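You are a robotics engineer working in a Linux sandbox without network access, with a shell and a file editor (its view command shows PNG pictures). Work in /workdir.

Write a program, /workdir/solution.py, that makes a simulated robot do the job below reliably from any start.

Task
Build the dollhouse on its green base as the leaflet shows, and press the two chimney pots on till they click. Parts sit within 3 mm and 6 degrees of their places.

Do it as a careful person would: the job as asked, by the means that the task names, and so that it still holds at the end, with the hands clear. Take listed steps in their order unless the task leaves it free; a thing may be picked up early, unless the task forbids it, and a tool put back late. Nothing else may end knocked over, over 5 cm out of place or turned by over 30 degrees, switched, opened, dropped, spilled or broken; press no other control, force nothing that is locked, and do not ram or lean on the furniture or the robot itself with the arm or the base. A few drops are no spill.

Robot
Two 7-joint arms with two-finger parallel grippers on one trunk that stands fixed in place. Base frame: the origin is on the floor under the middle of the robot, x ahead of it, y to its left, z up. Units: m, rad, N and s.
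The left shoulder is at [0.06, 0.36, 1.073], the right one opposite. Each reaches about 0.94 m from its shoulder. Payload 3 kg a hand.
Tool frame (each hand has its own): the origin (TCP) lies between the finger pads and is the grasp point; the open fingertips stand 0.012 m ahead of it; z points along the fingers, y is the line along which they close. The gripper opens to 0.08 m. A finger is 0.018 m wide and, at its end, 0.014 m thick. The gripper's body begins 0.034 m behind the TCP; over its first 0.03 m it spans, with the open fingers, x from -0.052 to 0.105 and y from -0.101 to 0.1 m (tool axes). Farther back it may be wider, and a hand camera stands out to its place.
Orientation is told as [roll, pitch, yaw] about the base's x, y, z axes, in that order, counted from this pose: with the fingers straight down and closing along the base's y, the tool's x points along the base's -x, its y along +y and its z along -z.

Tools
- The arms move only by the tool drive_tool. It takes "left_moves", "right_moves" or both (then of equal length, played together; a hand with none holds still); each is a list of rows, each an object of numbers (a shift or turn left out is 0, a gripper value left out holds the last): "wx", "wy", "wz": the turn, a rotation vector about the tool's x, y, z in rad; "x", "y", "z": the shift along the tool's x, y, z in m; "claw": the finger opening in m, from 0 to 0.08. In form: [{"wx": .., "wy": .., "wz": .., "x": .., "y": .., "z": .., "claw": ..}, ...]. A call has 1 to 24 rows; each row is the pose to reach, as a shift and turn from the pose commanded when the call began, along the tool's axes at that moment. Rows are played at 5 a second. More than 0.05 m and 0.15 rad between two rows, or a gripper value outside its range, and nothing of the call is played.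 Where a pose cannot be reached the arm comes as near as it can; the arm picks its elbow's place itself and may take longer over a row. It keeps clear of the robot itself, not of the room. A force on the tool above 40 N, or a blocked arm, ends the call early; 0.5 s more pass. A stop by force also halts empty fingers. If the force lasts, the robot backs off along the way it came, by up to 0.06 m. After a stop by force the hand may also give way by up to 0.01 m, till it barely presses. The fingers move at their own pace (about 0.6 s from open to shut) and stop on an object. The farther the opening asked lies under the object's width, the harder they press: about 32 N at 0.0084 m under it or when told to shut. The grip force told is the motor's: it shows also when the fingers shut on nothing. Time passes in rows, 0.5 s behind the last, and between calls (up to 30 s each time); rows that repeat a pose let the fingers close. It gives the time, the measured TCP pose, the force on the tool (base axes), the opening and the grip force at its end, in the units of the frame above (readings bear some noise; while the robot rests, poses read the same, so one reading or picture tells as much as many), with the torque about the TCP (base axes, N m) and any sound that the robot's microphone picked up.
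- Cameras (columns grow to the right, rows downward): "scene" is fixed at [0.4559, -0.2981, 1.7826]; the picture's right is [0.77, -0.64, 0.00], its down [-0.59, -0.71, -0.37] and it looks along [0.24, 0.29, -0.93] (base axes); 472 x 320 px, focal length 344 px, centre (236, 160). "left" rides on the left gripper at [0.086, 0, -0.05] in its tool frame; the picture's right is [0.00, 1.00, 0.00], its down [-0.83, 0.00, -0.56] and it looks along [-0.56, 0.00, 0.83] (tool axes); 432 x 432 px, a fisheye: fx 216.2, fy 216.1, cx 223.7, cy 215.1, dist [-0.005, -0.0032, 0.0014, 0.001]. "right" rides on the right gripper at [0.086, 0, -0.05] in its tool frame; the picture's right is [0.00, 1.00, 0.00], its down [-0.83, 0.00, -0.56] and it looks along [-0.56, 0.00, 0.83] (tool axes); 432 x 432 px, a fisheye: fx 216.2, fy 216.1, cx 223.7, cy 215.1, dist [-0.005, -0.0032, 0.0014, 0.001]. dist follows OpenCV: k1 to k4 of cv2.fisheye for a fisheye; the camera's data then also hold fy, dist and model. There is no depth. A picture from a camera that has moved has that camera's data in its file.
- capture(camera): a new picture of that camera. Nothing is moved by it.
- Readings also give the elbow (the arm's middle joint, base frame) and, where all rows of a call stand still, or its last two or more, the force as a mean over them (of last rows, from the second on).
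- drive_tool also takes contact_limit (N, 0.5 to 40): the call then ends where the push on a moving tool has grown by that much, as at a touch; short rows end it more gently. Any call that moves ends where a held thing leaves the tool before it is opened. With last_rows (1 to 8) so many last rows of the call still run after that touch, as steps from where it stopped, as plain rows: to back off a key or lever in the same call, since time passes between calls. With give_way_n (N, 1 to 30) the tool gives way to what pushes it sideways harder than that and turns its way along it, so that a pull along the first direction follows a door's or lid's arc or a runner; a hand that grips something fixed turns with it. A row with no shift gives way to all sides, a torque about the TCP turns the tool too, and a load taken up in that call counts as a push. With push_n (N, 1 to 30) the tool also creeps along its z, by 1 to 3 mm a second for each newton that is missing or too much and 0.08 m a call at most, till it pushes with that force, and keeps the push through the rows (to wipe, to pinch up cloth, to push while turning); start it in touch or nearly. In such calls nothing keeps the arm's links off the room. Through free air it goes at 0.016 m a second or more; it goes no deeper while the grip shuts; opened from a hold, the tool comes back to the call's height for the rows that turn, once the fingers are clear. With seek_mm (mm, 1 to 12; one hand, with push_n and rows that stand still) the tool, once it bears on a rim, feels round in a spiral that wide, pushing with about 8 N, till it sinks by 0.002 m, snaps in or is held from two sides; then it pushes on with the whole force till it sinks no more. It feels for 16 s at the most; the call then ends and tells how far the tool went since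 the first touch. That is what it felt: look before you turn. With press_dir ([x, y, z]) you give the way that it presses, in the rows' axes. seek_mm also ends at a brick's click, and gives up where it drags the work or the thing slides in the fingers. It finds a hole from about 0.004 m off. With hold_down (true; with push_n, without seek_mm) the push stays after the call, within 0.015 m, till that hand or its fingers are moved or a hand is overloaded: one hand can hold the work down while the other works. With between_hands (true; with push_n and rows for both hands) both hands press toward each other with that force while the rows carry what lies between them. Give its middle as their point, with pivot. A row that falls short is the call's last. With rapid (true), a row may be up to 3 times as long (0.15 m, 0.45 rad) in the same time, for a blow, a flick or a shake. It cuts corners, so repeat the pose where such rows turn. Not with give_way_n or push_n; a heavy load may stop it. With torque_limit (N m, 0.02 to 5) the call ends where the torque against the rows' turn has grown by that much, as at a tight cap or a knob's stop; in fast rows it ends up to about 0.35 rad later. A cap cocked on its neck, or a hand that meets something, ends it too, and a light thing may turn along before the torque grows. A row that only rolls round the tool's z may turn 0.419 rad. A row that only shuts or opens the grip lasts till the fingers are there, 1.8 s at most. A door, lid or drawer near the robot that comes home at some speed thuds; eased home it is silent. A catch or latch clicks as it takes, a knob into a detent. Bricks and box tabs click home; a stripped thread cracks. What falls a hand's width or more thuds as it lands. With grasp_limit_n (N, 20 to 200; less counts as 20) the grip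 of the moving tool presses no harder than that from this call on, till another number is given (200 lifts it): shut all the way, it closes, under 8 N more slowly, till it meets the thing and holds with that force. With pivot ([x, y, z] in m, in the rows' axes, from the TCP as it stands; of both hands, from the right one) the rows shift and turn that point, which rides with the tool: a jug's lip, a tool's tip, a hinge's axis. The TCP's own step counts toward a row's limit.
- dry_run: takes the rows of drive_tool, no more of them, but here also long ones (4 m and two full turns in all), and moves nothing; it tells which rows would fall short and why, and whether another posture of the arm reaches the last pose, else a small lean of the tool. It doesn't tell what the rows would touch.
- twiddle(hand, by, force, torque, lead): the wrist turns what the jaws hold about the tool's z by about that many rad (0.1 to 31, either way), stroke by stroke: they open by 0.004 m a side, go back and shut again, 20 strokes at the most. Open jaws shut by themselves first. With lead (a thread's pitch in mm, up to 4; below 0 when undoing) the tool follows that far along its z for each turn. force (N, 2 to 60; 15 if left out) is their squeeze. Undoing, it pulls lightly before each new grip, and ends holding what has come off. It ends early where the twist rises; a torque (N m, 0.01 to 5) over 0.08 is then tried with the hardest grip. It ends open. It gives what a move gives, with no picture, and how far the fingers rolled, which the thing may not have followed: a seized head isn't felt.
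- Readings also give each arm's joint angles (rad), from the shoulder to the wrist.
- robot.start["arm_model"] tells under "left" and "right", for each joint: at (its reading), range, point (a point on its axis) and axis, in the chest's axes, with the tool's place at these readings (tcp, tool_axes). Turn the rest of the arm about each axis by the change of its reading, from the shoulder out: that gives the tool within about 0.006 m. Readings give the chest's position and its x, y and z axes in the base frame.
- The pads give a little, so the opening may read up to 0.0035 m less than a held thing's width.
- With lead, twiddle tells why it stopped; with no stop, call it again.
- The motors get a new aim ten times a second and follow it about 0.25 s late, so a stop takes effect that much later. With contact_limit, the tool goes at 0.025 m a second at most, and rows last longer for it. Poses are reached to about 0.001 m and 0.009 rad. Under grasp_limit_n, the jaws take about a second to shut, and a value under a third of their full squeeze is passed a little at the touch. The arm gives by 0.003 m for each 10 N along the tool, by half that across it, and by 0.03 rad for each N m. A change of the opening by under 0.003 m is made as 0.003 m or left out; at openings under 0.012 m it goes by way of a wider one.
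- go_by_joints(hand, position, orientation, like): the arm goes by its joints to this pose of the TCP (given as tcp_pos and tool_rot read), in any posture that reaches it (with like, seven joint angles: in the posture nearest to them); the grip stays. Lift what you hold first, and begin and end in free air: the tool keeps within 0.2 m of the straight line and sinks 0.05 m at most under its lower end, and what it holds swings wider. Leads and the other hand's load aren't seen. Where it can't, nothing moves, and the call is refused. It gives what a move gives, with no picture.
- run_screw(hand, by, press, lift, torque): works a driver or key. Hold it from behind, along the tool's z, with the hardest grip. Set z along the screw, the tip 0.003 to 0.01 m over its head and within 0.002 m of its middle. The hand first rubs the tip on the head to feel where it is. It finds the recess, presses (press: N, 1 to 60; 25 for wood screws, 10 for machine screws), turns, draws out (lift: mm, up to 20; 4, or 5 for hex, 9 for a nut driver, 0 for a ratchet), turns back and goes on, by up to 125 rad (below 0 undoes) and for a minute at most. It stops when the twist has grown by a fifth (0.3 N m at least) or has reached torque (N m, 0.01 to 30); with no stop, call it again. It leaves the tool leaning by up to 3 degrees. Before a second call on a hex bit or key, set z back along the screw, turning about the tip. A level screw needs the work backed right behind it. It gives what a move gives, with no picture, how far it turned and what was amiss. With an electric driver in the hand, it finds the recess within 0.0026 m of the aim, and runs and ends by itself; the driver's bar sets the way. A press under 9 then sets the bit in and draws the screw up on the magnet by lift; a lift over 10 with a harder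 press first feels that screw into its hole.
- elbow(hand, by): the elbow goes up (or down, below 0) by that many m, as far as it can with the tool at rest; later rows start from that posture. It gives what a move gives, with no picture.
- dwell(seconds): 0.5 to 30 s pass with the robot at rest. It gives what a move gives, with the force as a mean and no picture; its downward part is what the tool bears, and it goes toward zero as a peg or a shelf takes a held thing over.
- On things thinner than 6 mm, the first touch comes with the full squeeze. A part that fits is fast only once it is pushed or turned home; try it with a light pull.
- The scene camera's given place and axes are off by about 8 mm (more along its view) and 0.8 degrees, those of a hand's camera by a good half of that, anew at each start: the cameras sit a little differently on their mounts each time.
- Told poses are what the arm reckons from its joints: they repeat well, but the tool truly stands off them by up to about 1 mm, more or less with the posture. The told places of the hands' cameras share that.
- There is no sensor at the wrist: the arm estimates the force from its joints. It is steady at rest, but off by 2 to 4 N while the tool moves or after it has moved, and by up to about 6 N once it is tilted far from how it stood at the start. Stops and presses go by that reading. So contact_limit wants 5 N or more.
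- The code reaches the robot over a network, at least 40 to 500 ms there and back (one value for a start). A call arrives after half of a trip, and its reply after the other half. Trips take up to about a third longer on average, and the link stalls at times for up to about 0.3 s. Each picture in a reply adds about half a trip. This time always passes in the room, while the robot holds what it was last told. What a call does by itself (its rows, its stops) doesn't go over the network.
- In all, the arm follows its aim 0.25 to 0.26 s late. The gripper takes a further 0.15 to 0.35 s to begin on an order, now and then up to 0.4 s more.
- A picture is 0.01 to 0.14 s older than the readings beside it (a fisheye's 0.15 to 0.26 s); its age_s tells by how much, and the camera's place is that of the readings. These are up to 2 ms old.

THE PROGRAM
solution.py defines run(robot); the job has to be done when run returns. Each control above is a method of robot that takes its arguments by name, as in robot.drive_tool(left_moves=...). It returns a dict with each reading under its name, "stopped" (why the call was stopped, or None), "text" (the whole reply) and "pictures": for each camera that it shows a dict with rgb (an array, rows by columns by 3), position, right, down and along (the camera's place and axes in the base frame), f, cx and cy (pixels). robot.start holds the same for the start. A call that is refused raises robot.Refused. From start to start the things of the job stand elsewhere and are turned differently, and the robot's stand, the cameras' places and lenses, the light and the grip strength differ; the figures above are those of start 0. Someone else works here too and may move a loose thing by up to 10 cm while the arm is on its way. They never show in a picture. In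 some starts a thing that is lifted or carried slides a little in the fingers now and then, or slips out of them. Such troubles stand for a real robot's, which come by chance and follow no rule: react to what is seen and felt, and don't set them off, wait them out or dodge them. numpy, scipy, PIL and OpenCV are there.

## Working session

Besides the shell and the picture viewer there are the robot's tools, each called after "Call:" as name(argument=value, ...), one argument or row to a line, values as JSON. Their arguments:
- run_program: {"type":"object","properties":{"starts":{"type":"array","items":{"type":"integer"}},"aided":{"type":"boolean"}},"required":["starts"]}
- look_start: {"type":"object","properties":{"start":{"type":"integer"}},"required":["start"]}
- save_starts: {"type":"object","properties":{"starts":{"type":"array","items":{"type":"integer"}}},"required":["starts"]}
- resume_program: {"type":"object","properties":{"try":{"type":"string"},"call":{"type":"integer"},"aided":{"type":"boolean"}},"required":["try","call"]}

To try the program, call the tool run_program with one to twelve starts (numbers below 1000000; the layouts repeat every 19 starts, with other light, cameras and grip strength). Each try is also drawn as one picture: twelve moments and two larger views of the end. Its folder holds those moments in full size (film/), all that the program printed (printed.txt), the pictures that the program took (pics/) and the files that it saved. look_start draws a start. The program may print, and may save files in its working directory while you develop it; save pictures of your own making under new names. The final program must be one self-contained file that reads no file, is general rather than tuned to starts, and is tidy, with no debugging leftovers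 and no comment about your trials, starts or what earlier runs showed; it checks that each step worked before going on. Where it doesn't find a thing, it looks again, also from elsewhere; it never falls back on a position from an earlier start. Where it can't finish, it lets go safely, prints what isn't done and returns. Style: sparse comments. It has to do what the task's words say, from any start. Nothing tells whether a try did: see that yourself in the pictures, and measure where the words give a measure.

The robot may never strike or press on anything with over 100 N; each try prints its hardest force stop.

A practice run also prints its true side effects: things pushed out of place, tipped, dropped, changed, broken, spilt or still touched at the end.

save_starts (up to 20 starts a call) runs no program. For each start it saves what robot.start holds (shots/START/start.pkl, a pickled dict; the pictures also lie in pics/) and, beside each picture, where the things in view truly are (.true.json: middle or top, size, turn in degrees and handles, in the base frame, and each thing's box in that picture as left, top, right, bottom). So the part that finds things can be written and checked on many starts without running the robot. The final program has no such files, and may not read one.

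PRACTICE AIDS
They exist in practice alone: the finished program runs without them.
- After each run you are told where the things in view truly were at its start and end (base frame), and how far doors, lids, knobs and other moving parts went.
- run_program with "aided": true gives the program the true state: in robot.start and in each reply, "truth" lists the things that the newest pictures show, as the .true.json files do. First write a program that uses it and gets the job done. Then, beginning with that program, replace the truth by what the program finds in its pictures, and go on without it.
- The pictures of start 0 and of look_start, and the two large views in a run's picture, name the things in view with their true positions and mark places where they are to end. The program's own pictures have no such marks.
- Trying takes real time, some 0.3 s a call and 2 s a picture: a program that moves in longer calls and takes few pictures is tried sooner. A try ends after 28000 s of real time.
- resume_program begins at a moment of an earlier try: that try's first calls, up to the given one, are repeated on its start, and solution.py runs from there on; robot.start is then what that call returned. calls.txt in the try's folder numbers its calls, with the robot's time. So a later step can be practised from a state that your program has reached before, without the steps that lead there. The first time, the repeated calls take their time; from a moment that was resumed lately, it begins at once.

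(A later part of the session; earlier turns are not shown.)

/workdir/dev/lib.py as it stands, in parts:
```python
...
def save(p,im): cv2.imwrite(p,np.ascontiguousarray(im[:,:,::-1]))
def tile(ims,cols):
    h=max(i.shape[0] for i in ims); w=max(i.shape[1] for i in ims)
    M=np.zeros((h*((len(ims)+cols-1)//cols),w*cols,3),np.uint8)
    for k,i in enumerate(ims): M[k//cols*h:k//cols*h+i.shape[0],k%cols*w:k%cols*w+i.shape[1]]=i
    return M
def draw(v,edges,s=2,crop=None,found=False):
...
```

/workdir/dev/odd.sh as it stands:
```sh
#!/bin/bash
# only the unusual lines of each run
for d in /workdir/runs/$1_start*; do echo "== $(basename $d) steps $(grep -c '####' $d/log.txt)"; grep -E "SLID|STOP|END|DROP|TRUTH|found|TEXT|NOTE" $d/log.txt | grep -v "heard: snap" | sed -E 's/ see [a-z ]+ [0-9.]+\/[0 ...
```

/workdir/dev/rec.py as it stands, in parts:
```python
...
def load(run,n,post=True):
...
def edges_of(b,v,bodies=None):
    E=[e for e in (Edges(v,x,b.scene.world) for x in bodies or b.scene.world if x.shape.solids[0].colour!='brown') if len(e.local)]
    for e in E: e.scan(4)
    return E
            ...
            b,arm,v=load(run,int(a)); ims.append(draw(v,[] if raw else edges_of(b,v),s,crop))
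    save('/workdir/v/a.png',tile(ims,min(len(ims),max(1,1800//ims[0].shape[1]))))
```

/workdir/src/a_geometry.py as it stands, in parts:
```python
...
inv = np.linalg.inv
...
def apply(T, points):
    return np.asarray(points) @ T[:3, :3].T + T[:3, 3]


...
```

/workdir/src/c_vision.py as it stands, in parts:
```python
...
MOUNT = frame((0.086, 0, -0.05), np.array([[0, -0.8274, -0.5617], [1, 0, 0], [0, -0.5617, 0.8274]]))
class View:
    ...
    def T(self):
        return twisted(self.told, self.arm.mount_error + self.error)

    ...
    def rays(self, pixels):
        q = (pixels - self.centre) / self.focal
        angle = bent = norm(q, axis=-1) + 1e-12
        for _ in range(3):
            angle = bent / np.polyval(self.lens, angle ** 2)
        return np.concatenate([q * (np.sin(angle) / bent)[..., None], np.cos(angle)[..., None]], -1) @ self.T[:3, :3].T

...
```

Call:
run_program(
  starts=[200,201,202,203,204,205,206,207,208,209,210,211],
  aided=true,
)

```text
start 200: the program ran to its end; ended at 839 s after 405 calls; force stops 0; side effects: none; picture: runs/019_start200/film.png
truly, at the start (base frame, m): house base middle [0.819, -0.011, 0.729], turned -80.0 degrees; staircase middle [0.857, -0.408, 0.764], turned -77.0 degrees; door wall middle [0.832, 0.278, 0.769], turned -87.0 degrees; toy door middle [0.763, 0.376, 0.756], turned -87.0 degrees; toy window middle [0.767, 0.308, 0.746], turned -87.0 degrees; side wall middle [0.621, 0.404, 0.769], turned 0.0 degrees; inner wall middle [0.621, 0.366, 0.769], turned 0.0 degrees; side wall middle [0.621, 0.328, 0.769], turned 0.0 degrees; house floor middle [0.624, -0.034, 0.742], turned -96.0 degrees; window wall middle [0.882, 0.281, 0.769], turned -87.0 degrees; toy window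 middle [0.771, 0.24, 0.746], turned -87.0 degrees; toy window middle [0.775, 0.173, 0.746], turned -87.0 degrees; side wall middle [0.62, 0.29, 0.769], turned 0.0 degrees; inner wall middle [0.62, 0.252, 0.769], turned 0.0 degrees; side wall middle [0.62, 0.214, 0.769], turned 0.0 degrees; house floor middle [0.852, -0.248, 0.742], turned -89.0 degrees
truly, at the end (base frame, m): house base middle [0.758, 0.018, 0.729], turned -94.0 degrees; staircase middle [0.755, -0.009, 0.768], turned -95.0 degrees; door wall middle [0.805, 0.015, 0.773], turned -94.0 degrees; toy door middle [0.808, 0.063, 0.776], turned -94.0 degrees; toy window middle [0.809, 0.064, 0.865], turned -94.0 degrees; side wall middle [0.761, 0.109, 0.852], turned -3.0 degrees; inner wall middle [0.756, 0.018, 0.852], turned -3.0 degrees; side wall middle [0.75, -0.073, 0.852], turned -3.0 degrees; house floor middle [0.76, 0.018, 0.812], turned -94.0 degrees; window wall middle [0.806, 0.015, 0.852], turned -94.0 degrees; toy window middle [0.803, -0.033, 0.865], turned -94.0 degrees; side wall middle [0.761, 0.109, 0.773], turned -4.0 degrees; inner wall middle [0.755, 0.018, 0.773], turned -4.0 degrees; side wall middle [0.75, -0.073, 0.773], turned -3.0 degrees; house floor middle [0.76, 0.018, 0.891], turned -94.0 degrees; house roof middle [0.755, 0.018, 0.925], turned -94.0 degrees

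start 201: the program ran to its end; ended at 816 s after 350 calls; force stops 0; side effects: house wall00 is still touched; picture: runs/019_start201/film.png
truly, at the start (base frame, m): house base middle [0.839, -0.026, 0.729], turned -81.0 degrees; staircase middle [0.844, -0.451, 0.764], turned -92.0 degrees; door wall middle [0.82, 0.289, 0.769], turned -90.0 degrees; toy door middle [0.758, 0.392, 0.756], turned -90.0 degrees; toy window middle [0.758, 0.324, 0.746], turned -90.0 degrees; side wall middle [0.629, 0.414, 0.769], turned 9.0 degrees; inner wall middle [0.635, 0.376, 0.769], turned 9.0 degrees; side wall middle [0.641, 0.339, 0.769], turned 9.0 degrees; house floor middle [0.65, 0.001, 0.742], turned -96.0 degrees; window wall middle [0.87, 0.289, 0.769], turned -90.0 degrees; toy window middle [0.757, 0.256, 0.746], turned -90.0 degrees; toy window middle [0.757, 0.188, 0.746], turned -90.0 degrees; side wall middle [0.648, 0.301, 0.769], turned 9.0 degrees; inner wall middle [0.654, 0.264, 0.769], turned 9.0 degrees; side wall middle [0.66, 0.226, 0.769], turned 9.0 degrees; house floor middle [0.83, -0.278, 0.742], turned -91.0 degrees
truly, at the end (base frame, m): house base middle [0.782, 0.028, 0.729], turned -98.0 degrees; staircase middle [0.777, 0.001, 0.768], turned -97.0 degrees; door wall middle [0.829, 0.021, 0.773], turned -98.0 degrees; toy window middle [0.837, 0.069, 0.865], turned -98.0 degrees; side wall middle [0.794, 0.121, 0.865], turned -7.0 degrees; inner wall middle [0.635, 0.376, 0.769], turned 9.0 degrees; side wall middle [0.767, -0.062, 0.852], turned -8.0 degrees; house floor middle [0.784, 0.028, 0.812], turned -98.0 degrees; window wall middle [0.83, 0.021, 0.852], turned -98.0 degrees; toy window middle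 [0.823, -0.026, 0.865], turned -98.0 degrees; side wall middle [0.792, 0.118, 0.773], turned -8.0 degrees; inner wall middle [0.78, 0.028, 0.773], turned -8.0 degrees; side wall middle [0.767, -0.062, 0.773], turned -8.0 degrees; house floor middle [0.83, -0.278, 0.742], turned -91.0 degrees; house roof middle [0.64, -0.255, 0.767], turned -91.0 degrees; chimney pot middle [0.736, -0.342, 0.732], turned -118.0 degrees
Not finished: Trouble('the side wall does not go in')

start 202: the program ran to its end; ended at 823 s after 413 calls; force stops 0; side effects: none; picture: runs/019_start202/film.png
truly, at the start (base frame, m): house base middle [0.835, -0.024, 0.729], turned -92.0 degrees; staircase middle [0.86, -0.435, 0.764], turned -101.0 degrees; door wall middle [0.819, 0.284, 0.769], turned -88.0 degrees; toy door middle [0.752, 0.383, 0.756], turned -88.0 degrees; toy window middle [0.755, 0.315, 0.746], turned -88.0 degrees; side wall middle [0.629, 0.379, 0.769], turned 4.0 degrees; inner wall middle [0.632, 0.341, 0.769], turned 4.0 degrees; side wall middle [0.634, 0.303, 0.769], turned 4.0 degrees; house floor middle [0.663, 0.008, 0.742], turned -91.0 degrees; window wall middle [0.869, 0.285, 0.769], turned -88.0 degrees; toy window middle [0.757, 0.247, 0.746], turned -88.0 degrees; toy window middle [0.759, 0.179, 0.746], turned -88.0 degrees; side wall middle [0.637, 0.265, 0.769], turned 4.0 degrees; inner wall middle [0.64, 0.228, 0.769], turned 4.0 degrees; side wall middle [0.643, 0.19, 0.769], turned 4.0 degrees; house floor middle [0.819, -0.27, 0.742], turned -102.0 degrees
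truly, at the end (base frame, m): house base middle [0.79, 0.022, 0.729], turned -93.0 degrees; staircase middle [0.787, -0.004, 0.768], turned -92.0 degrees; door wall middle [0.837, 0.021, 0.773], turned -92.0 degrees; toy window middle [0.84, 0.069, 0.865], turned -93.0 degrees; side wall middle [0.792, 0.114, 0.852], turned -2.0 degrees; inner wall middle [0.788, 0.023, 0.852], turned -2.0 degrees; side wall middle [0.784, -0.068, 0.852], turned -3.0 degrees; house floor middle [0.792, 0.023, 0.812], turned -92.0 degrees; window wall middle [0.838, 0.021, 0.852], turned -92.0 degrees; toy window middle [0.836, -0.027, 0.865], turned -93.0 degrees; side wall middle [0.791, 0.113, 0.773], turned -2.0 degrees; inner wall middle [0.787, 0.022, 0.773], turned -3.0 degrees; side wall middle [0.783, -0.068, 0.773], turned -2.0 degrees; house floor middle [0.792, 0.023, 0.891], turned -93.0 degrees; house roof middle [0.787, 0.023, 0.925], turned -93.0 degrees; chimney pot middle [0.791, 0.091, 0.966], turned 34.0 degrees

start 203: the program ran to its end; ended at 819 s after 424 calls; force stops 0; side effects: none; picture: runs/019_start203/film.png
truly, at the start (base frame, m): house base middle [0.82, -0.013, 0.729], turned -89.0 degrees; staircase middle [0.847, -0.428, 0.764], turned -94.0 degrees; door wall middle [0.862, 0.289, 0.769], turned -86.0 degrees; toy door middle [0.793, 0.387, 0.756], turned -86.0 degrees; toy window middle [0.797, 0.319, 0.746], turned -86.0 degrees; side wall middle [0.615, 0.368, 0.769], turned 4.0 degrees; inner wall middle [0.618, 0.33, 0.769], turned 4.0 degrees; side wall middle [0.62, 0.292, 0.769], turned 4.0 degrees; house floor middle [0.648, 0.016, 0.742], turned -95.0 degrees; window wall middle [0.912, 0.292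, 0.769], turned -86.0 degrees; toy window middle [0.801, 0.251, 0.746], turned -86.0 degrees; toy window middle [0.806, 0.183, 0.746], turned -86.0 degrees; side wall middle [0.622, 0.255, 0.769], turned 4.0 degrees; inner wall middle [0.625, 0.217, 0.769], turned 4.0 degrees; side wall middle [0.627, 0.179, 0.769], turned 4.0 degrees; house floor middle [0.779, -0.273, 0.742], turned -85.0 degrees
truly, at the end (base frame, m): house base middle [0.775, 0.029, 0.729], turned -96.0 degrees; staircase middle [0.771, 0.002, 0.768], turned -95.0 degrees; door wall middle [0.822, 0.024, 0.773], turned -96.0 degrees; toy window middle [0.827, 0.071, 0.865], turned -97.0 degrees; side wall middle [0.782, 0.119, 0.852], turned -6.0 degrees; inner wall middle [0.772, 0.029, 0.852], turned -6.0 degrees; side wall middle [0.762, -0.062, 0.852], turned -6.0 degrees; house floor middle [0.776, 0.028, 0.812], turned -96.0 degrees; window wall middle [0.821, 0.023, 0.852], turned -96.0 degrees; toy window middle [0.816, -0.025, 0.865], turned -96.0 degrees; side wall middle [0.782, 0.119, 0.773], turned -6.0 degrees; inner wall middle [0.772, 0.029, 0.773], turned -6.0 degrees; side wall middle [0.762, -0.062, 0.773], turned -6.0 degrees; house floor middle [0.775, 0.028, 0.891], turned -96.0 degrees; house roof middle [0.771, 0.028, 0.925], turned -96.0 degrees; chimney pot middle [0.763, -0.039, 0.966], turned -52.0 degrees

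start 204: the program ran to its end; ended at 785 s after 418 calls; force stops 0; side effects: none; picture: runs/019_start204/film.png
truly, at the start (base frame, m): house base middle [0.835, -0.022, 0.729], turned -81.0 degrees; staircase middle [0.86, -0.437, 0.764], turned -98.0 degrees; door wall middle [0.852, 0.28, 0.769], turned -78.0 degrees; toy door middle [0.769, 0.367, 0.756], turned -78.0 degrees; toy window middle [0.784, 0.3, 0.746], turned -78.0 degrees; side wall middle [0.659, 0.422, 0.769], turned -11.0 degrees; inner wall middle [0.652, 0.384, 0.769], turned -11.0 degrees; side wall middle [0.644, 0.347, 0.769], turned -11.0 degrees; house floor middle [0.644, 0.089, 0.742], turned -93.0 degrees; window wall middle [0.901, 0.291, 0.769], turned -78.0 degrees; toy window middle [0.798, 0.234, 0.746], turned -78.0 degrees; toy window middle [0.812, 0.167, 0.746], turned -78.0 degrees; side wall middle [0.637, 0.31, 0.769], turned -11.0 degrees; inner wall middle [0.629, 0.273, 0.769], turned -11.0 degrees; side wall middle [0.622, 0.236, 0.769], turned -11.0 degrees; house floor middle [0.846, -0.264, 0.742], turned -80.0 degrees
truly, at the end (base frame, m): house base middle [0.773, 0.012, 0.729], turned -104.0 degrees; staircase middle [0.765, -0.013, 0.768], turned -103.0 degrees; door wall middle [0.819, 0.002, 0.773], turned -104.0 degrees; toy window middle [0.831, 0.049, 0.865], turned -104.0 degrees; side wall middle [0.793, 0.102, 0.852], turned -14.0 degrees; inner wall middle [0.771, 0.013, 0.852], turned -14.0 degrees; side wall middle [0.749, -0.075, 0.852], turned -13.0 degrees; house floor middle [0.775, 0.013, 0.812], turned -104.0 degrees; window wall middle [0.819, 0.002, 0.852], turned -104.0 degrees; toy window middle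 [0.808, -0.045, 0.865], turned -104.0 degrees; side wall middle [0.792, 0.102, 0.773], turned -14.0 degrees; inner wall middle [0.771, 0.013, 0.773], turned -14.0 degrees; side wall middle [0.749, -0.075, 0.773], turned -14.0 degrees; house floor middle [0.775, 0.013, 0.891], turned -104.0 degrees; house roof middle [0.771, 0.014, 0.925], turned -104.0 degrees; chimney pot middle [0.754, -0.052, 0.966], turned -93.0 degrees

start 205: the program ran to its end; ended at 881 s after 407 calls; force stops 0; side effects: none; picture: runs/019_start205/film.png
truly, at the start (base frame, m): house base middle [0.806, -0.026, 0.729], turned -83.0 degrees; staircase middle [0.865, -0.42, 0.764], turned -82.0 degrees; door wall middle [0.862, 0.302, 0.769], turned -92.0 degrees; toy door middle [0.804, 0.407, 0.756], turned -92.0 degrees; toy window middle [0.801, 0.339, 0.746], turned -92.0 degrees; side wall middle [0.623, 0.399, 0.769], turned 25.0 degrees; inner wall middle [0.639, 0.365, 0.769], turned 25.0 degrees; side wall middle [0.655, 0.331, 0.769], turned 25.0 degrees; house floor middle [0.634, -0.029, 0.742], turned -88.0 degrees; window wall middle [0.912, 0.3, 0.769], turned -92.0 degrees; toy window middle [0.798, 0.271, 0.746], turned -92.0 degrees; toy window middle [0.795, 0.203, 0.746], turned -92.0 degrees; side wall middle [0.671, 0.296, 0.769], turned 25.0 degrees; inner wall middle [0.687, 0.262, 0.769], turned 25.0 degrees; side wall middle [0.703, 0.227, 0.769], turned 25.0 degrees; house floor middle [0.834, -0.27, 0.742], turned -87.0 degrees
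truly, at the end (base frame, m): house base middle [0.758, 0.043, 0.729], turned -89.0 degrees; staircase middle [0.757, 0.016, 0.768], turned -89.0 degrees; door wall middle [0.805, 0.044, 0.773], turned -89.0 degrees; toy door middle [0.805, 0.093, 0.776], turned -90.0 degrees; toy window middle [0.805, 0.092, 0.865], turned -89.0 degrees; side wall middle [0.754, 0.134, 0.852], turned 1.0 degrees; inner wall middle [0.756, 0.043, 0.852], turned 1.0 degrees; side wall middle [0.757, -0.048, 0.852], turned 1.0 degrees; house floor middle [0.759, 0.043, 0.812], turned -89.0 degrees; window wall middle [0.805, 0.044, 0.852], turned -89.0 degrees; toy window middle [0.806, -0.003, 0.865], turned -89.0 degrees; side wall middle [0.754, 0.134, 0.773], turned 1.0 degrees; inner wall middle [0.755, 0.043, 0.773], turned 1.0 degrees; side wall middle [0.757, -0.048, 0.773], turned 1.0 degrees; house floor middle [0.759, 0.044, 0.891], turned -89.0 degrees; house roof middle [0.755, 0.044, 0.925], turned -89.0 degrees

start 206: the program ran to its end; ended at 809 s after 412 calls; force stops 0; side effects: none; picture: runs/019_start206/film.png
truly, at the start (base frame, m): house base middle [0.828, 0.007, 0.729], turned -92.0 degrees; staircase middle [0.88, -0.465, 0.764], turned -80.0 degrees; door wall middle [0.835, 0.292, 0.769], turned -96.0 degrees; toy door middle [0.783, 0.4, 0.756], turned -96.0 degrees; toy window middle [0.776, 0.332, 0.746], turned -96.0 degrees; side wall middle [0.648, 0.387, 0.769], turned 0.0 degrees; inner wall middle [0.648, 0.349, 0.769], turned 0.0 degrees; side wall middle [0.648, 0.311, 0.769], turned 0.0 degrees; house floor middle [0.683, -0.036, 0.742], turned -90.0 degrees; window wall middle [0.884, 0.287, 0.769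], turned -96.0 degrees; toy window middle [0.769, 0.264, 0.746], turned -96.0 degrees; toy window middle [0.762, 0.197, 0.746], turned -96.0 degrees; side wall middle [0.647, 0.273, 0.769], turned 0.0 degrees; inner wall middle [0.647, 0.235, 0.769], turned 0.0 degrees; side wall middle [0.647, 0.197, 0.769], turned 0.0 degrees; house floor middle [0.811, -0.262, 0.742], turned -98.0 degrees
truly, at the end (base frame, m): house base middle [0.812, 0.031, 0.729], turned -93.0 degrees; staircase middle [0.808, 0.004, 0.768], turned -92.0 degrees; door wall middle [0.859, 0.028, 0.773], turned -93.0 degrees; toy window middle [0.862, 0.076, 0.865], turned -94.0 degrees; side wall middle [0.815, 0.121, 0.852], turned -4.0 degrees; inner wall middle [0.809, 0.031, 0.852], turned -4.0 degrees; side wall middle [0.803, -0.06, 0.852], turned -4.0 degrees; house floor middle [0.813, 0.031, 0.812], turned -94.0 degrees; window wall middle [0.859, 0.028, 0.852], turned -94.0 degrees; toy window middle [0.855, -0.02, 0.865], turned -94.0 degrees; side wall middle [0.814, 0.122, 0.773], turned -3.0 degrees; inner wall middle [0.809, 0.031, 0.773], turned -3.0 degrees; side wall middle [0.804, -0.06, 0.773], turned -3.0 degrees; house floor middle [0.813, 0.031, 0.891], turned -94.0 degrees; house roof middle [0.809, 0.031, 0.925], turned -94.0 degrees; chimney pot middle [0.805, -0.037, 0.966], turned 115.0 degrees

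start 207: the program ran to its end; ended at 385 s after 191 calls; force stops 0; side effects: none; picture: runs/019_start207/film.png
truly, at the start (base frame, m): house base middle [0.813, -0.033, 0.729], turned -86.0 degrees; staircase middle [0.842, -0.424, 0.764], turned -103.0 degrees; door wall middle [0.84, 0.301, 0.769], turned -90.0 degrees; toy door middle [0.777, 0.403, 0.756], turned -90.0 degrees; toy window middle [0.777, 0.335, 0.746], turned -90.0 degrees; side wall middle [0.644, 0.418, 0.769], turned -4.0 degrees; inner wall middle [0.642, 0.38, 0.769], turned -4.0 degrees; side wall middle [0.639, 0.342, 0.769], turned -4.0 degrees; house floor middle [0.633, 0.066, 0.742], turned -70.0 degrees; window wall middle [0.89, 0.301, 0.769], turned -90.0 degrees; toy window middle [0.777, 0.267, 0.746], turned -90.0 degrees; toy window middle [0.778, 0.199, 0.746], turned -90.0 degrees; side wall middle [0.637, 0.304, 0.769], turned -4.0 degrees; inner wall middle [0.634, 0.266, 0.769], turned -4.0 degrees; side wall middle [0.632, 0.228, 0.769], turned -4.0 degrees; house floor middle [0.814, -0.27, 0.742], turned -93.0 degrees
truly, at the end (base frame, m): house base middle [0.79, 0.043, 0.729], turned -90.0 degrees; staircase middle [0.789, 0.016, 0.768], turned -89.0 degrees; door wall middle [0.838, 0.043, 0.773], turned -90.0 degrees; toy door middle [0.838, 0.09, 0.776], turned -90.0 degrees; toy window middle [0.777, 0.335, 0.746], turned -90.0 degrees; side wall middle [0.644, 0.418, 0.769], turned -4.0 degrees; inner wall middle [0.642, 0.38, 0.769], turned -4.0 degrees; side wall middle [0.639, 0.342, 0.769], turned -4.0 degrees; house floor middle [0.634, 0.069, 0.742], turned -68.0 degrees; window wall middle [0.89, 0.301, 0.769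], turned -90.0 degrees; toy window middle [0.777, 0.267, 0.746], turned -90.0 degrees; toy window middle [0.838, -0.005, 0.786], turned -90.0 degrees; side wall middle [0.788, 0.134, 0.773], turned 0.0 degrees; inner wall middle [0.788, 0.043, 0.773], turned 0.0 degrees; side wall middle [0.788, -0.048, 0.773], turned 0.0 degrees; house floor middle [0.814, -0.27, 0.742], turned -93.0 degrees
Not finished: Dropped()

start 208: the program ran to its end; ended at 847 s after 431 calls; force stops 0; side effects: none; picture: runs/019_start208/film.png
truly, at the start (base frame, m): house base middle [0.822, -0.02, 0.729], turned -77.0 degrees; staircase middle [0.835, -0.459, 0.764], turned -82.0 degrees; door wall middle [0.855, 0.285, 0.769], turned -74.0 degrees; toy door middle [0.766, 0.365, 0.756], turned -74.0 degrees; toy window middle [0.785, 0.3, 0.746], turned -74.0 degrees; side wall middle [0.644, 0.424, 0.769], turned -4.0 degrees; inner wall middle [0.641, 0.386, 0.769], turned -4.0 degrees; side wall middle [0.639, 0.348, 0.769], turned -4.0 degrees; house floor middle [0.645, -0.018, 0.742], turned -79.0 degrees; window wall middle [0.903, 0.3, 0.769], turned -74.0 degrees; toy window middle [0.804, 0.235, 0.746], turned -74.0 degrees; toy window middle [0.823, 0.17, 0.746], turned -74.0 degrees; side wall middle [0.637, 0.31, 0.769], turned -4.0 degrees; inner wall middle [0.634, 0.273, 0.769], turned -4.0 degrees; side wall middle [0.632, 0.235, 0.769], turned -4.0 degrees; house floor middle [0.835, -0.265, 0.742], turned -84.0 degrees
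truly, at the end (base frame, m): house base middle [0.784, 0.01, 0.729], turned -90.0 degrees; staircase middle [0.783, -0.017, 0.768], turned -89.0 degrees; door wall middle [0.832, 0.01, 0.773], turned -90.0 degrees; toy window middle [0.832, 0.058, 0.865], turned -90.0 degrees; side wall middle [0.782, 0.1, 0.852], turned 1.0 degrees; inner wall middle [0.782, 0.009, 0.852], turned 0.0 degrees; side wall middle [0.782, -0.082, 0.852], turned 0.0 degrees; house floor middle [0.786, 0.009, 0.812], turned -90.0 degrees; window wall middle [0.832, 0.01, 0.852], turned -90.0 degrees; toy window middle [0.832, -0.038, 0.865], turned -90.0 degrees; side wall middle [0.782, 0.101, 0.773], turned 0.0 degrees; inner wall middle [0.782, 0.009, 0.773], turned 0.0 degrees; side wall middle [0.782, -0.081, 0.773], turned 0.0 degrees; house floor middle [0.786, 0.01, 0.891], turned -90.0 degrees; house roof middle [0.782, 0.01, 0.925], turned -90.0 degrees; chimney pot middle [0.782, 0.078, 0.966], turned 95.0 degrees

start 209: the program ran to its end; ended at 791 s after 404 calls; force stops 0; side effects: none; picture: runs/019_start209/film.png
truly, at the start (base frame, m): house base middle [0.821, -0.037, 0.729], turned -92.0 degrees; staircase middle [0.894, -0.455, 0.764], turned -87.0 degrees; door wall middle [0.845, 0.292, 0.769], turned -92.0 degrees; toy door middle [0.786, 0.396, 0.756], turned -92.0 degrees; toy window middle [0.784, 0.328, 0.746], turned -92.0 degrees; side wall middle [0.638, 0.399, 0.769], turned 4.0 degrees; inner wall middle [0.64, 0.361, 0.769], turned 4.0 degrees; side wall middle [0.643, 0.323, 0.769], turned 4.0 degrees; house floor middle [0.66, -0.05, 0.742], turned -95.0 degrees; window wall middle [0.895, 0.291, 0.769],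 turned -92.0 degrees; toy window middle [0.781, 0.261, 0.746], turned -92.0 degrees; toy window middle [0.779, 0.193, 0.746], turned -92.0 degrees; side wall middle [0.645, 0.285, 0.769], turned 4.0 degrees; inner wall middle [0.648, 0.247, 0.769], turned 4.0 degrees; side wall middle [0.65, 0.209, 0.769], turned 4.0 degrees; house floor middle [0.817, -0.265, 0.742], turned -90.0 degrees
truly, at the end (base frame, m): house base middle [0.795, 0.037, 0.729], turned -94.0 degrees; staircase middle [0.791, 0.011, 0.768], turned -93.0 degrees; door wall middle [0.842, 0.034, 0.773], turned -94.0 degrees; toy window middle [0.846, 0.083, 0.865], turned -94.0 degrees; side wall middle [0.798, 0.129, 0.852], turned -4.0 degrees; inner wall middle [0.793, 0.038, 0.852], turned -4.0 degrees; side wall middle [0.786, -0.053, 0.852], turned -4.0 degrees; house floor middle [0.796, 0.038, 0.812], turned -94.0 degrees; window wall middle [0.842, 0.035, 0.852], turned -94.0 degrees; toy window middle [0.84, -0.014, 0.865], turned -94.0 degrees; side wall middle [0.798, 0.128, 0.773], turned -4.0 degrees; inner wall middle [0.792, 0.037, 0.773], turned -4.0 degrees; side wall middle [0.786, -0.053, 0.773], turned -4.0 degrees; house floor middle [0.796, 0.038, 0.891], turned -94.0 degrees; house roof middle [0.792, 0.038, 0.925], turned -94.0 degrees; chimney pot middle [0.797, 0.106, 0.966], turned -53.0 degrees

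start 210: the program ran to its end; ended at 755 s after 393 calls; force stops 0; side effects: none; picture: runs/019_start210/film.png
truly, at the start (base frame, m): house base middle [0.813, -0.012, 0.729], turned -87.0 degrees; staircase middle [0.891, -0.451, 0.764], turned -126.0 degrees; door wall middle [0.825, 0.273, 0.769], turned -86.0 degrees; toy door middle [0.755, 0.37, 0.756], turned -86.0 degrees; toy window middle [0.759, 0.302, 0.746], turned -86.0 degrees; side wall middle [0.619, 0.43, 0.769], turned 3.0 degrees; inner wall middle [0.621, 0.392, 0.769], turned 3.0 degrees; side wall middle [0.623, 0.354, 0.769], turned 3.0 degrees; house floor middle [0.625, -0.004, 0.742], turned -96.0 degrees; window wall middle [0.875, 0.277, 0.769], turned -86.0 degrees; toy window middle [0.764, 0.235, 0.746], turned -86.0 degrees; toy window middle [0.769, 0.167, 0.746], turned -86.0 degrees; side wall middle [0.625, 0.316, 0.769], turned 3.0 degrees; inner wall middle [0.627, 0.278, 0.769], turned 3.0 degrees; side wall middle [0.629, 0.24, 0.769], turned 3.0 degrees; house floor middle [0.83, -0.262, 0.742], turned -87.0 degrees
truly, at the end (base frame, m): house base middle [0.754, 0.01, 0.729], turned -97.0 degrees; staircase middle [0.748, -0.017, 0.768], turned -96.0 degrees; door wall middle [0.8, 0.004, 0.773], turned -97.0 degrees; toy door middle [0.807, 0.052, 0.776], turned -97.0 degrees; toy window middle [0.807, 0.052, 0.865], turned -97.0 degrees; side wall middle [0.763, 0.1, 0.852], turned -7.0 degrees; inner wall middle [0.751, 0.01, 0.852], turned -7.0 degrees; side wall middle [0.739, -0.08, 0.852], turned -7.0 degrees; house floor middle [0.755, 0.01, 0.812], turned -97.0 degrees; window wall middle [0.8, 0.004, 0.852], turned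 -97.0 degrees; toy window middle [0.794, -0.044, 0.865], turned -97.0 degrees; side wall middle [0.762, 0.101, 0.773], turned -7.0 degrees; inner wall middle [0.751, 0.01, 0.773], turned -7.0 degrees; side wall middle [0.739, -0.08, 0.773], turned -8.0 degrees; house floor middle [0.755, 0.01, 0.891], turned -98.0 degrees; house roof middle [0.751, 0.01, 0.925], turned -98.0 degrees

start 211: the program ran to its end; ended at 354 s after 202 calls; force stops 0; side effects: house wall12 is still touched; picture: runs/019_start211/film.png
truly, at the start (base frame, m): house base middle [0.815, -0.023, 0.729], turned -94.0 degrees; staircase middle [0.849, -0.452, 0.764], turned -90.0 degrees; door wall middle [0.835, 0.303, 0.769], turned -93.0 degrees; toy door middle [0.777, 0.408, 0.756], turned -93.0 degrees; toy window middle [0.773, 0.34, 0.746], turned -93.0 degrees; side wall middle [0.621, 0.402, 0.769], turned 14.0 degrees; inner wall middle [0.631, 0.365, 0.769], turned 14.0 degrees; side wall middle [0.64, 0.328, 0.769], turned 14.0 degrees; house floor middle [0.625, 0.03, 0.742], turned -102.0 degrees; window wall middle [0.885, 0.3, 0.769], turned -93.0 degrees; toy window middle [0.77, 0.272, 0.746], turned -93.0 degrees; toy window middle [0.767, 0.204, 0.746], turned -93.0 degrees; side wall middle [0.649, 0.291, 0.769], turned 14.0 degrees; inner wall middle [0.659, 0.254, 0.769], turned 14.0 degrees; side wall middle [0.668, 0.217, 0.769], turned 14.0 degrees; house floor middle [0.821, -0.259, 0.742], turned -86.0 degrees
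truly, at the end (base frame, m): house base middle [0.764, 0.014, 0.729], turned -97.0 degrees; staircase middle [0.76, -0.012, 0.768], turned -97.0 degrees; door wall middle [0.816, 0.008, 0.773], turned -97.0 degrees; toy door middle [0.822, 0.056, 0.776], turned -97.0 degrees; toy window middle [0.773, 0.34, 0.746], turned -93.0 degrees; side wall middle [0.621, 0.401, 0.769], turned 14.0 degrees; inner wall middle [0.631, 0.365, 0.769], turned 14.0 degrees; side wall middle [0.64, 0.328, 0.769], turned 14.0 degrees; house floor middle [0.625, 0.03, 0.742], turned -102.0 degrees; window wall middle [0.885, 0.3, 0.769], turned -93.0 degrees; toy window middle [0.77, 0.272, 0.746], turned -93.0 degrees; toy window middle [0.813, -0.04, 0.786], turned -97.0 degrees; side wall middle [0.649, 0.291, 0.769], turned 14.0 degrees; inner wall middle [0.659, 0.254, 0.769], turned 14.0 degrees; side wall middle [0.753, -0.075, 0.786], turned -7.0 degrees; house floor middle [0.821, -0.259, 0.742], turned -86.0 degrees
Not finished: Trouble('the side wall does not go in')
```

```bash
cd /workdir && ls -l --time-style=+%H:%M runs/019_start*/log.txt | awk '{printf "%s ", $6}'; ls -l --time-style=+%H:%M runs/019_start*/rec/000.pk | awk '{printf "%s ", $6}'; echo; dev/odd.sh 019 150 7
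```

```text
09:02 09:08 09:01 09:02 09:00 09:04 09:03 08:46 09:02 09:01 09:00 08:47 08:30 08:29 08:29 08:30 08:29 08:30 08:30 08:30 08:30 08:30 08:30 08:29 
== 019_start200 steps 18
== 019_start201 steps 13
  134 c43 v17   STOP row 8 (right hand): touch [-1.1 -0.3  0.4]
  699 c286 v87 held 0.61/58 [0.1 0.3 -1.1|0 -8 2] SLID 0.68/61 [-1.3 0.5 -2.9|-1 -121 3]
  715 c293 v90   STOP row 5 (left hand): touch [-0.5  0.9 -0.8]
  733 c303 v94   STOP row 4 (left hand): touch [-0.8  0.8 -1.1]
  740 c307 v95   STOP row 5 (left hand): touch [-0.2  0.6 -0.5]
  758 c317 v99   STOP row 5 (left hand): touch [-0.7  0.3 -1.7]
  765 c321 v100   STOP row 4 (left hand): touch [-1.3  0.1 -1.7]
== 019_start202 steps 18
== 019_start203 steps 18
  112 c43 v17   STOP row 6 (right hand): touch [-2.4 -0.6 -2.8]
  805 c415 v125   STOP row 7 (right hand): touch [-2.4  0.6 -1.6]
== 019_start204 steps 18
  525 c278 v85 held 0.39/72 [0.2 1.1 2.6|1 -11 2] SLID 0.66/78 [-4.9 0.4 13.6|-1 9 3]
== 019_start205 steps 18
== 019_start206 steps 18
  109 c42 v17 held 0.60/62 [-1.2 0.3 1.8|0 1 1] SLID 0.68/62 [-0.9 0.3 1.5|-0 3 1]
== 019_start207 steps 8
  101 c38 v16 held 0.83/38 [-0.6 0.9 0.7|-2 2 0] SLID 0.81/49 [-2.3 0.8 2.1|-1 13 0]
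  152 c63 v23 held 0.42/294 [-2.6 0.3 4.1|-0 30 2] SLID 0.73/279 [-5.1 0.2 9.6|0 -4 0]
  370 c182 v57   STOP row 4 (right hand): the held thing left the tool [ 1.  -0.2  0.8]
  370 c182 v57 END Dropped()
  370 c182 v57 DROP floor hand [0.608 0.028 0.865] picked at [0.609 0.028 0.749]
  385 c191 v61 TRUTH [('house floor', [0.634, 0.069, 0.742], [0.2, 0.108, 0.009]), ('house floor', [0.814, -0.27, 0.742], [0.2, 0.108, 0.009])]
== 019_start208 steps 18
  805 c410 v124   found chimney pot moved by [-39. -48.]
== 019_start209 steps 18
  227 c104 v35 held 0.64/99 [-0.9 0.4 1.2|-2 13 1] SLID 0.65/114 [-1.8 0.4 1.8|-2 28 1]
== 019_start210 steps 18
== 019_start211 steps 5
   97 c38 v16 held 0.82/38 [-0.3 -0.1 0.2|0 -7 0] SLID 0.81/48 [-2.5 -0.2 1.7|-0 7 1]
  254 c120 v38 held 0.76/60 [-0.2 0.6 0.1|-1 1 3] SLID 0.74/79 [-1.8 0.3 4.6|-3 28 1]
  257 c122 v39 held 0.72/62 [-1.6 0.5 4.6|-2 28 2] SLID 0.74/80 [-1.1 0.7 2.5|-1 -30 1]
  261 c124 v40 held 0.72/62 [-1.4 0.6 2.5|-2 -30 -1] SLID 0.74/85 [-2.1 0.4 7.3|-4 61 3]
  265 c126 v41 held 0.66/67 [-2.3 0.1 7.3|-2 61 3] SLID 0.70/80 [-2.2 0.2 8.0|-2 81 4]
  272 c130 v42 held 0.65/66 [-2.4 0.3 7.9|-2 81 5] SLID 0.68/82 [-1.8 0.5 6.8|-2 64 4]
  275 c132 v43 held 0.67/67 [-1.9 0.0 6.7|-2 64 4] SLID 0.77/63 [-0.6 0.4 -1.3|-0 -62 3]
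```

```bash
cd /workdir/dev && cat > t1.py <<'E'
from rec import *
ims=[]
for run,k in (('019_start201',87),('019_start211',38),('019_start211',41),('019_start204',85)):
    b,arm,v=load(run,k); ims.append(draw(v,edges_of(b,v,[arm.load]),4,(170,150,280,380)))
save('/workdir/v/a.png',tile(ims,4))
E
python t1.py; grep -E "v8[5-9] " ../runs/019_start201/log.txt | cut -c1-190 | head -8;  grep -E "v3[6-8] " ../runs/019_start211/log.txt | cut -c1-190 | head -8
```

```text
  678 c278 v85 see short rack 0.74/270 [0.2 -0.4 -0.1|-0 -0 -1]
  681 c279 v85   grip 8.0 [-0.8 0.8 -0.5|2 -4 1]
  688 c282 v86 see base 0.72/323 [0.1 -0.0 0.0|-2 1 -0] held 0.74/75 [0.0 0.4 -1.0|0 -8 2]
  699 c286 v87 see base 0.66/369 [0.2 -0.4 -0.1|-2 -1 -0] held 0.61/58 [0.1 0.3 -1.1|0 -8 2] SLID 0.68/61 [-1.3 0.5 -2.9|-1 -121 3]
  699 c286 v87   off [-0.3 -8.5 12.1|-117 4 -3]
  704 c288 v88 see base 0.44/360 [0.3 0.9 0.6|-0 -1 3] held 0.69/62 [-1.1 0.7 -2.7|-0 -121 4]
  704 c288 v88   off [0.3 -1.1 13.4|0 -4 -9]
  708 c290 v89 see base 0.42/360 [-0.3 0.9 0.2|2 -0 -5] held 0.70/62 [-0.8 0.5 -2.5|-1 -121 4]
  237 c112 v36 see short rack 0.76/513 [-0.1 -0.1 -0.1|-0 -0 1]
  239 c113 v36   grip 8.0 [-1.1 -0.2 0.7|1 -2 3]
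  245 c116 v37 see base 0.75/252 [-0.2 0.5 0.1|1 1 1] held 0.78/75 [-0.4 0.4 0.2|0 1 4]
  254 c120 v38 see base 0.68/354 [0.2 -0.2 -0.2|-3 -0 0] held 0.76/60 [-0.2 0.6 0.1|-1 1 3] SLID 0.74/79 [-1.8 0.3 4.6|-3 28 1]
  254 c120 v38   off [0.1 1.9 7.2|33 -4 6]
```

View /workdir/v/a.png

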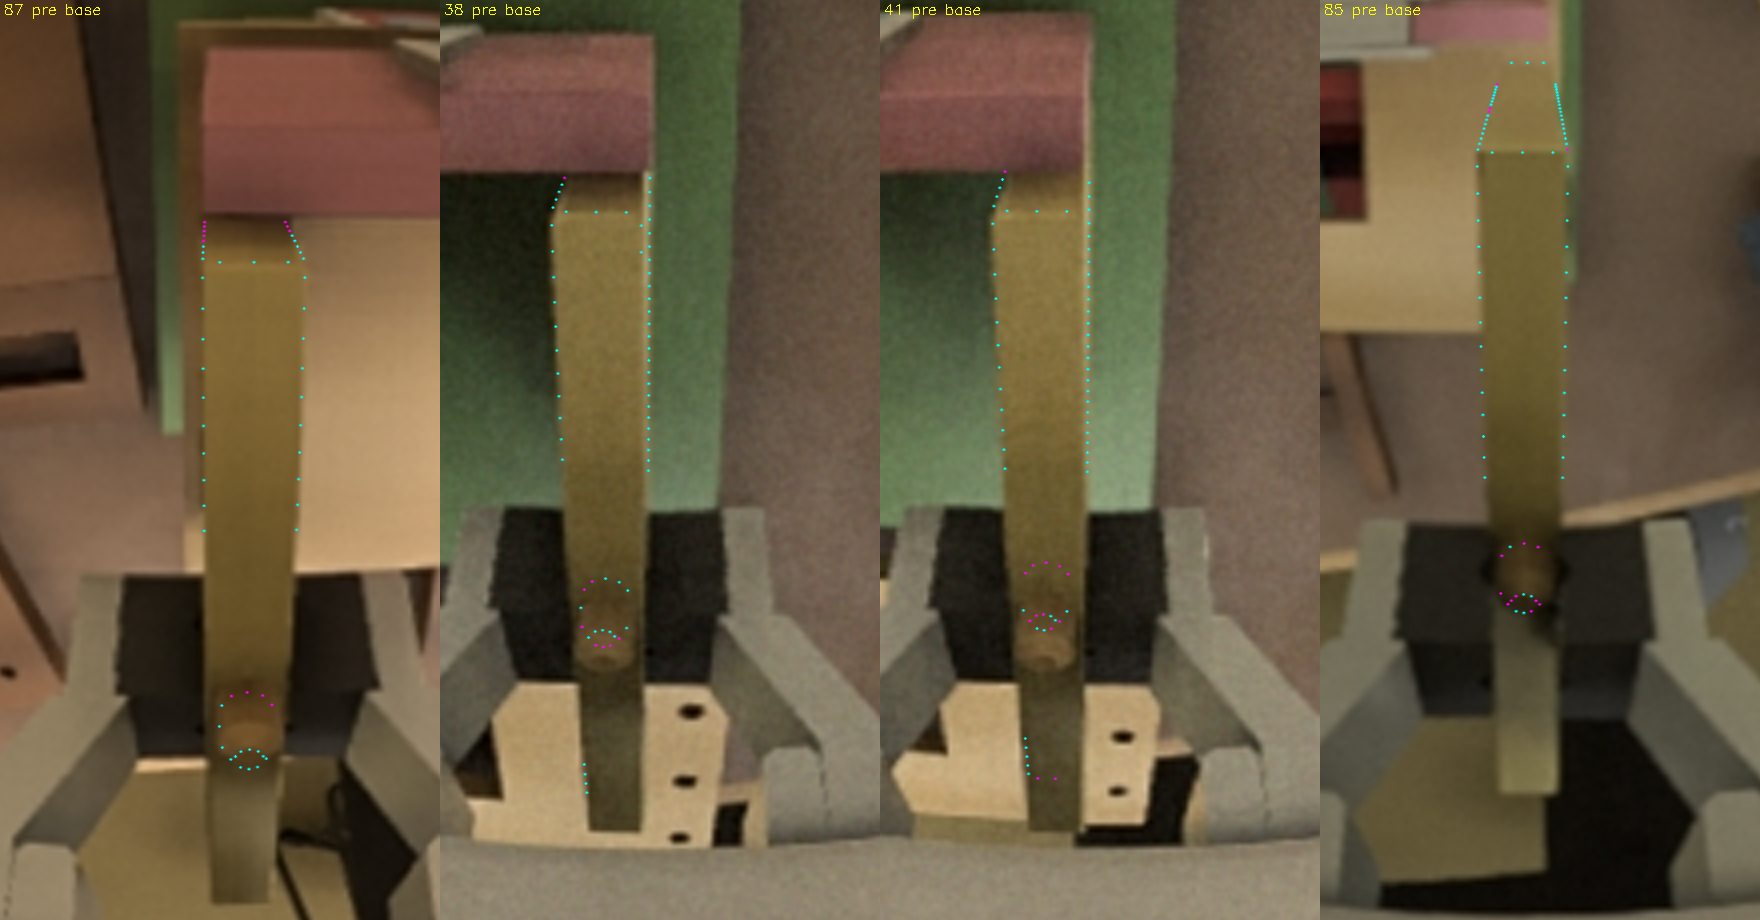

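```bash
cd /workdir/dev && cat > t1.py <<'E'
from rec import *
import glob
for s in range(200,212):
  o=[]
  for side,ks in (('left',range(20,50,3)),('right',(14,15,16,17))):
    ims=[]
    for k in ks:
        try: b,arm,v=load('019_start%d'%s,k)
        except Exception: continue
        if arm.side==side: ims.append(v.rgb); vv=v
    v=vv; g=np.mean([abs(cv2.Sobel(cv2.GaussianBlur(i,(0,0),1),-1,0,1)).sum(2) for i in ims],0); tool=v.told@inv(MOUNT); r=[]
    for du in (-100,-60,0,60,100):
        u=int(v.centre[0]+du); col=g[:,u-8:u+9].mean(1); lo=int(v.centre[1]+125); ks=[k for k in range(lo,min(lo+45,430)) if col[k]>25 and col[k]>=col[k-1] and col[k]>col[k+1]]
        if not ks: r.append('--'); continue
        k=ks[-1]; d=tool[:3,:3].T@v.rays(np.array([u,k],float)); e=apply(inv(tool),v.T[:3,3]); t=(-0.034-e[2])/d[2]; p=e+t*d
        r.append('%d:%.0f'%(k-v.centre[1],p[0]*1e3))
    o.append(' '.join(r))
  print(s,*o,sep=' | ')
E
python t1.py
```

```text
200 | 131:16 142:10 146:10 138:16 133:15 | 137:14 143:15 151:9 144:14 138:14
201 | 164:16 166:26 165:33 161:32 162:18 | 142:11 148:13 151:14 148:13 142:12
202 | 151:20 163:12 168:10 163:13 152:19 | 142:16 149:15 157:9 153:9 142:15
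203 | 163:16 164:27 164:32 160:32 163:17 | 157:9 168:1 167:11 168:0 156:10
204 | 152:19 159:19 167:12 159:18 152:18 | 148:9 159:2 164:1 155:11 149:10
205 | 158:19 165:19 168:21 165:20 158:19 | 138:15 144:16 153:8 145:15 138:16
206 | 142:20 152:16 156:15 148:21 141:21 | 146:16 153:16 157:16 158:9 147:15
207 | 146:19 158:12 162:12 158:13 147:20 | 128:10 134:9 137:9 138:4 127:10
208 | 160:9 167:10 166:19 167:10 160:10 | 131:19 137:19 140:19 137:18 131:18
209 | 142:20 149:20 157:15 149:21 143:21 | 126:19 132:19 141:13 137:14 127:18
210 | 133:18 139:18 146:14 138:19 132:18 | 155:12 161:13 165:13 166:3 154:13
211 | 135:17 141:18 150:11 142:17 136:17 | 159:11 165:13 165:19 165:12 158:11
```

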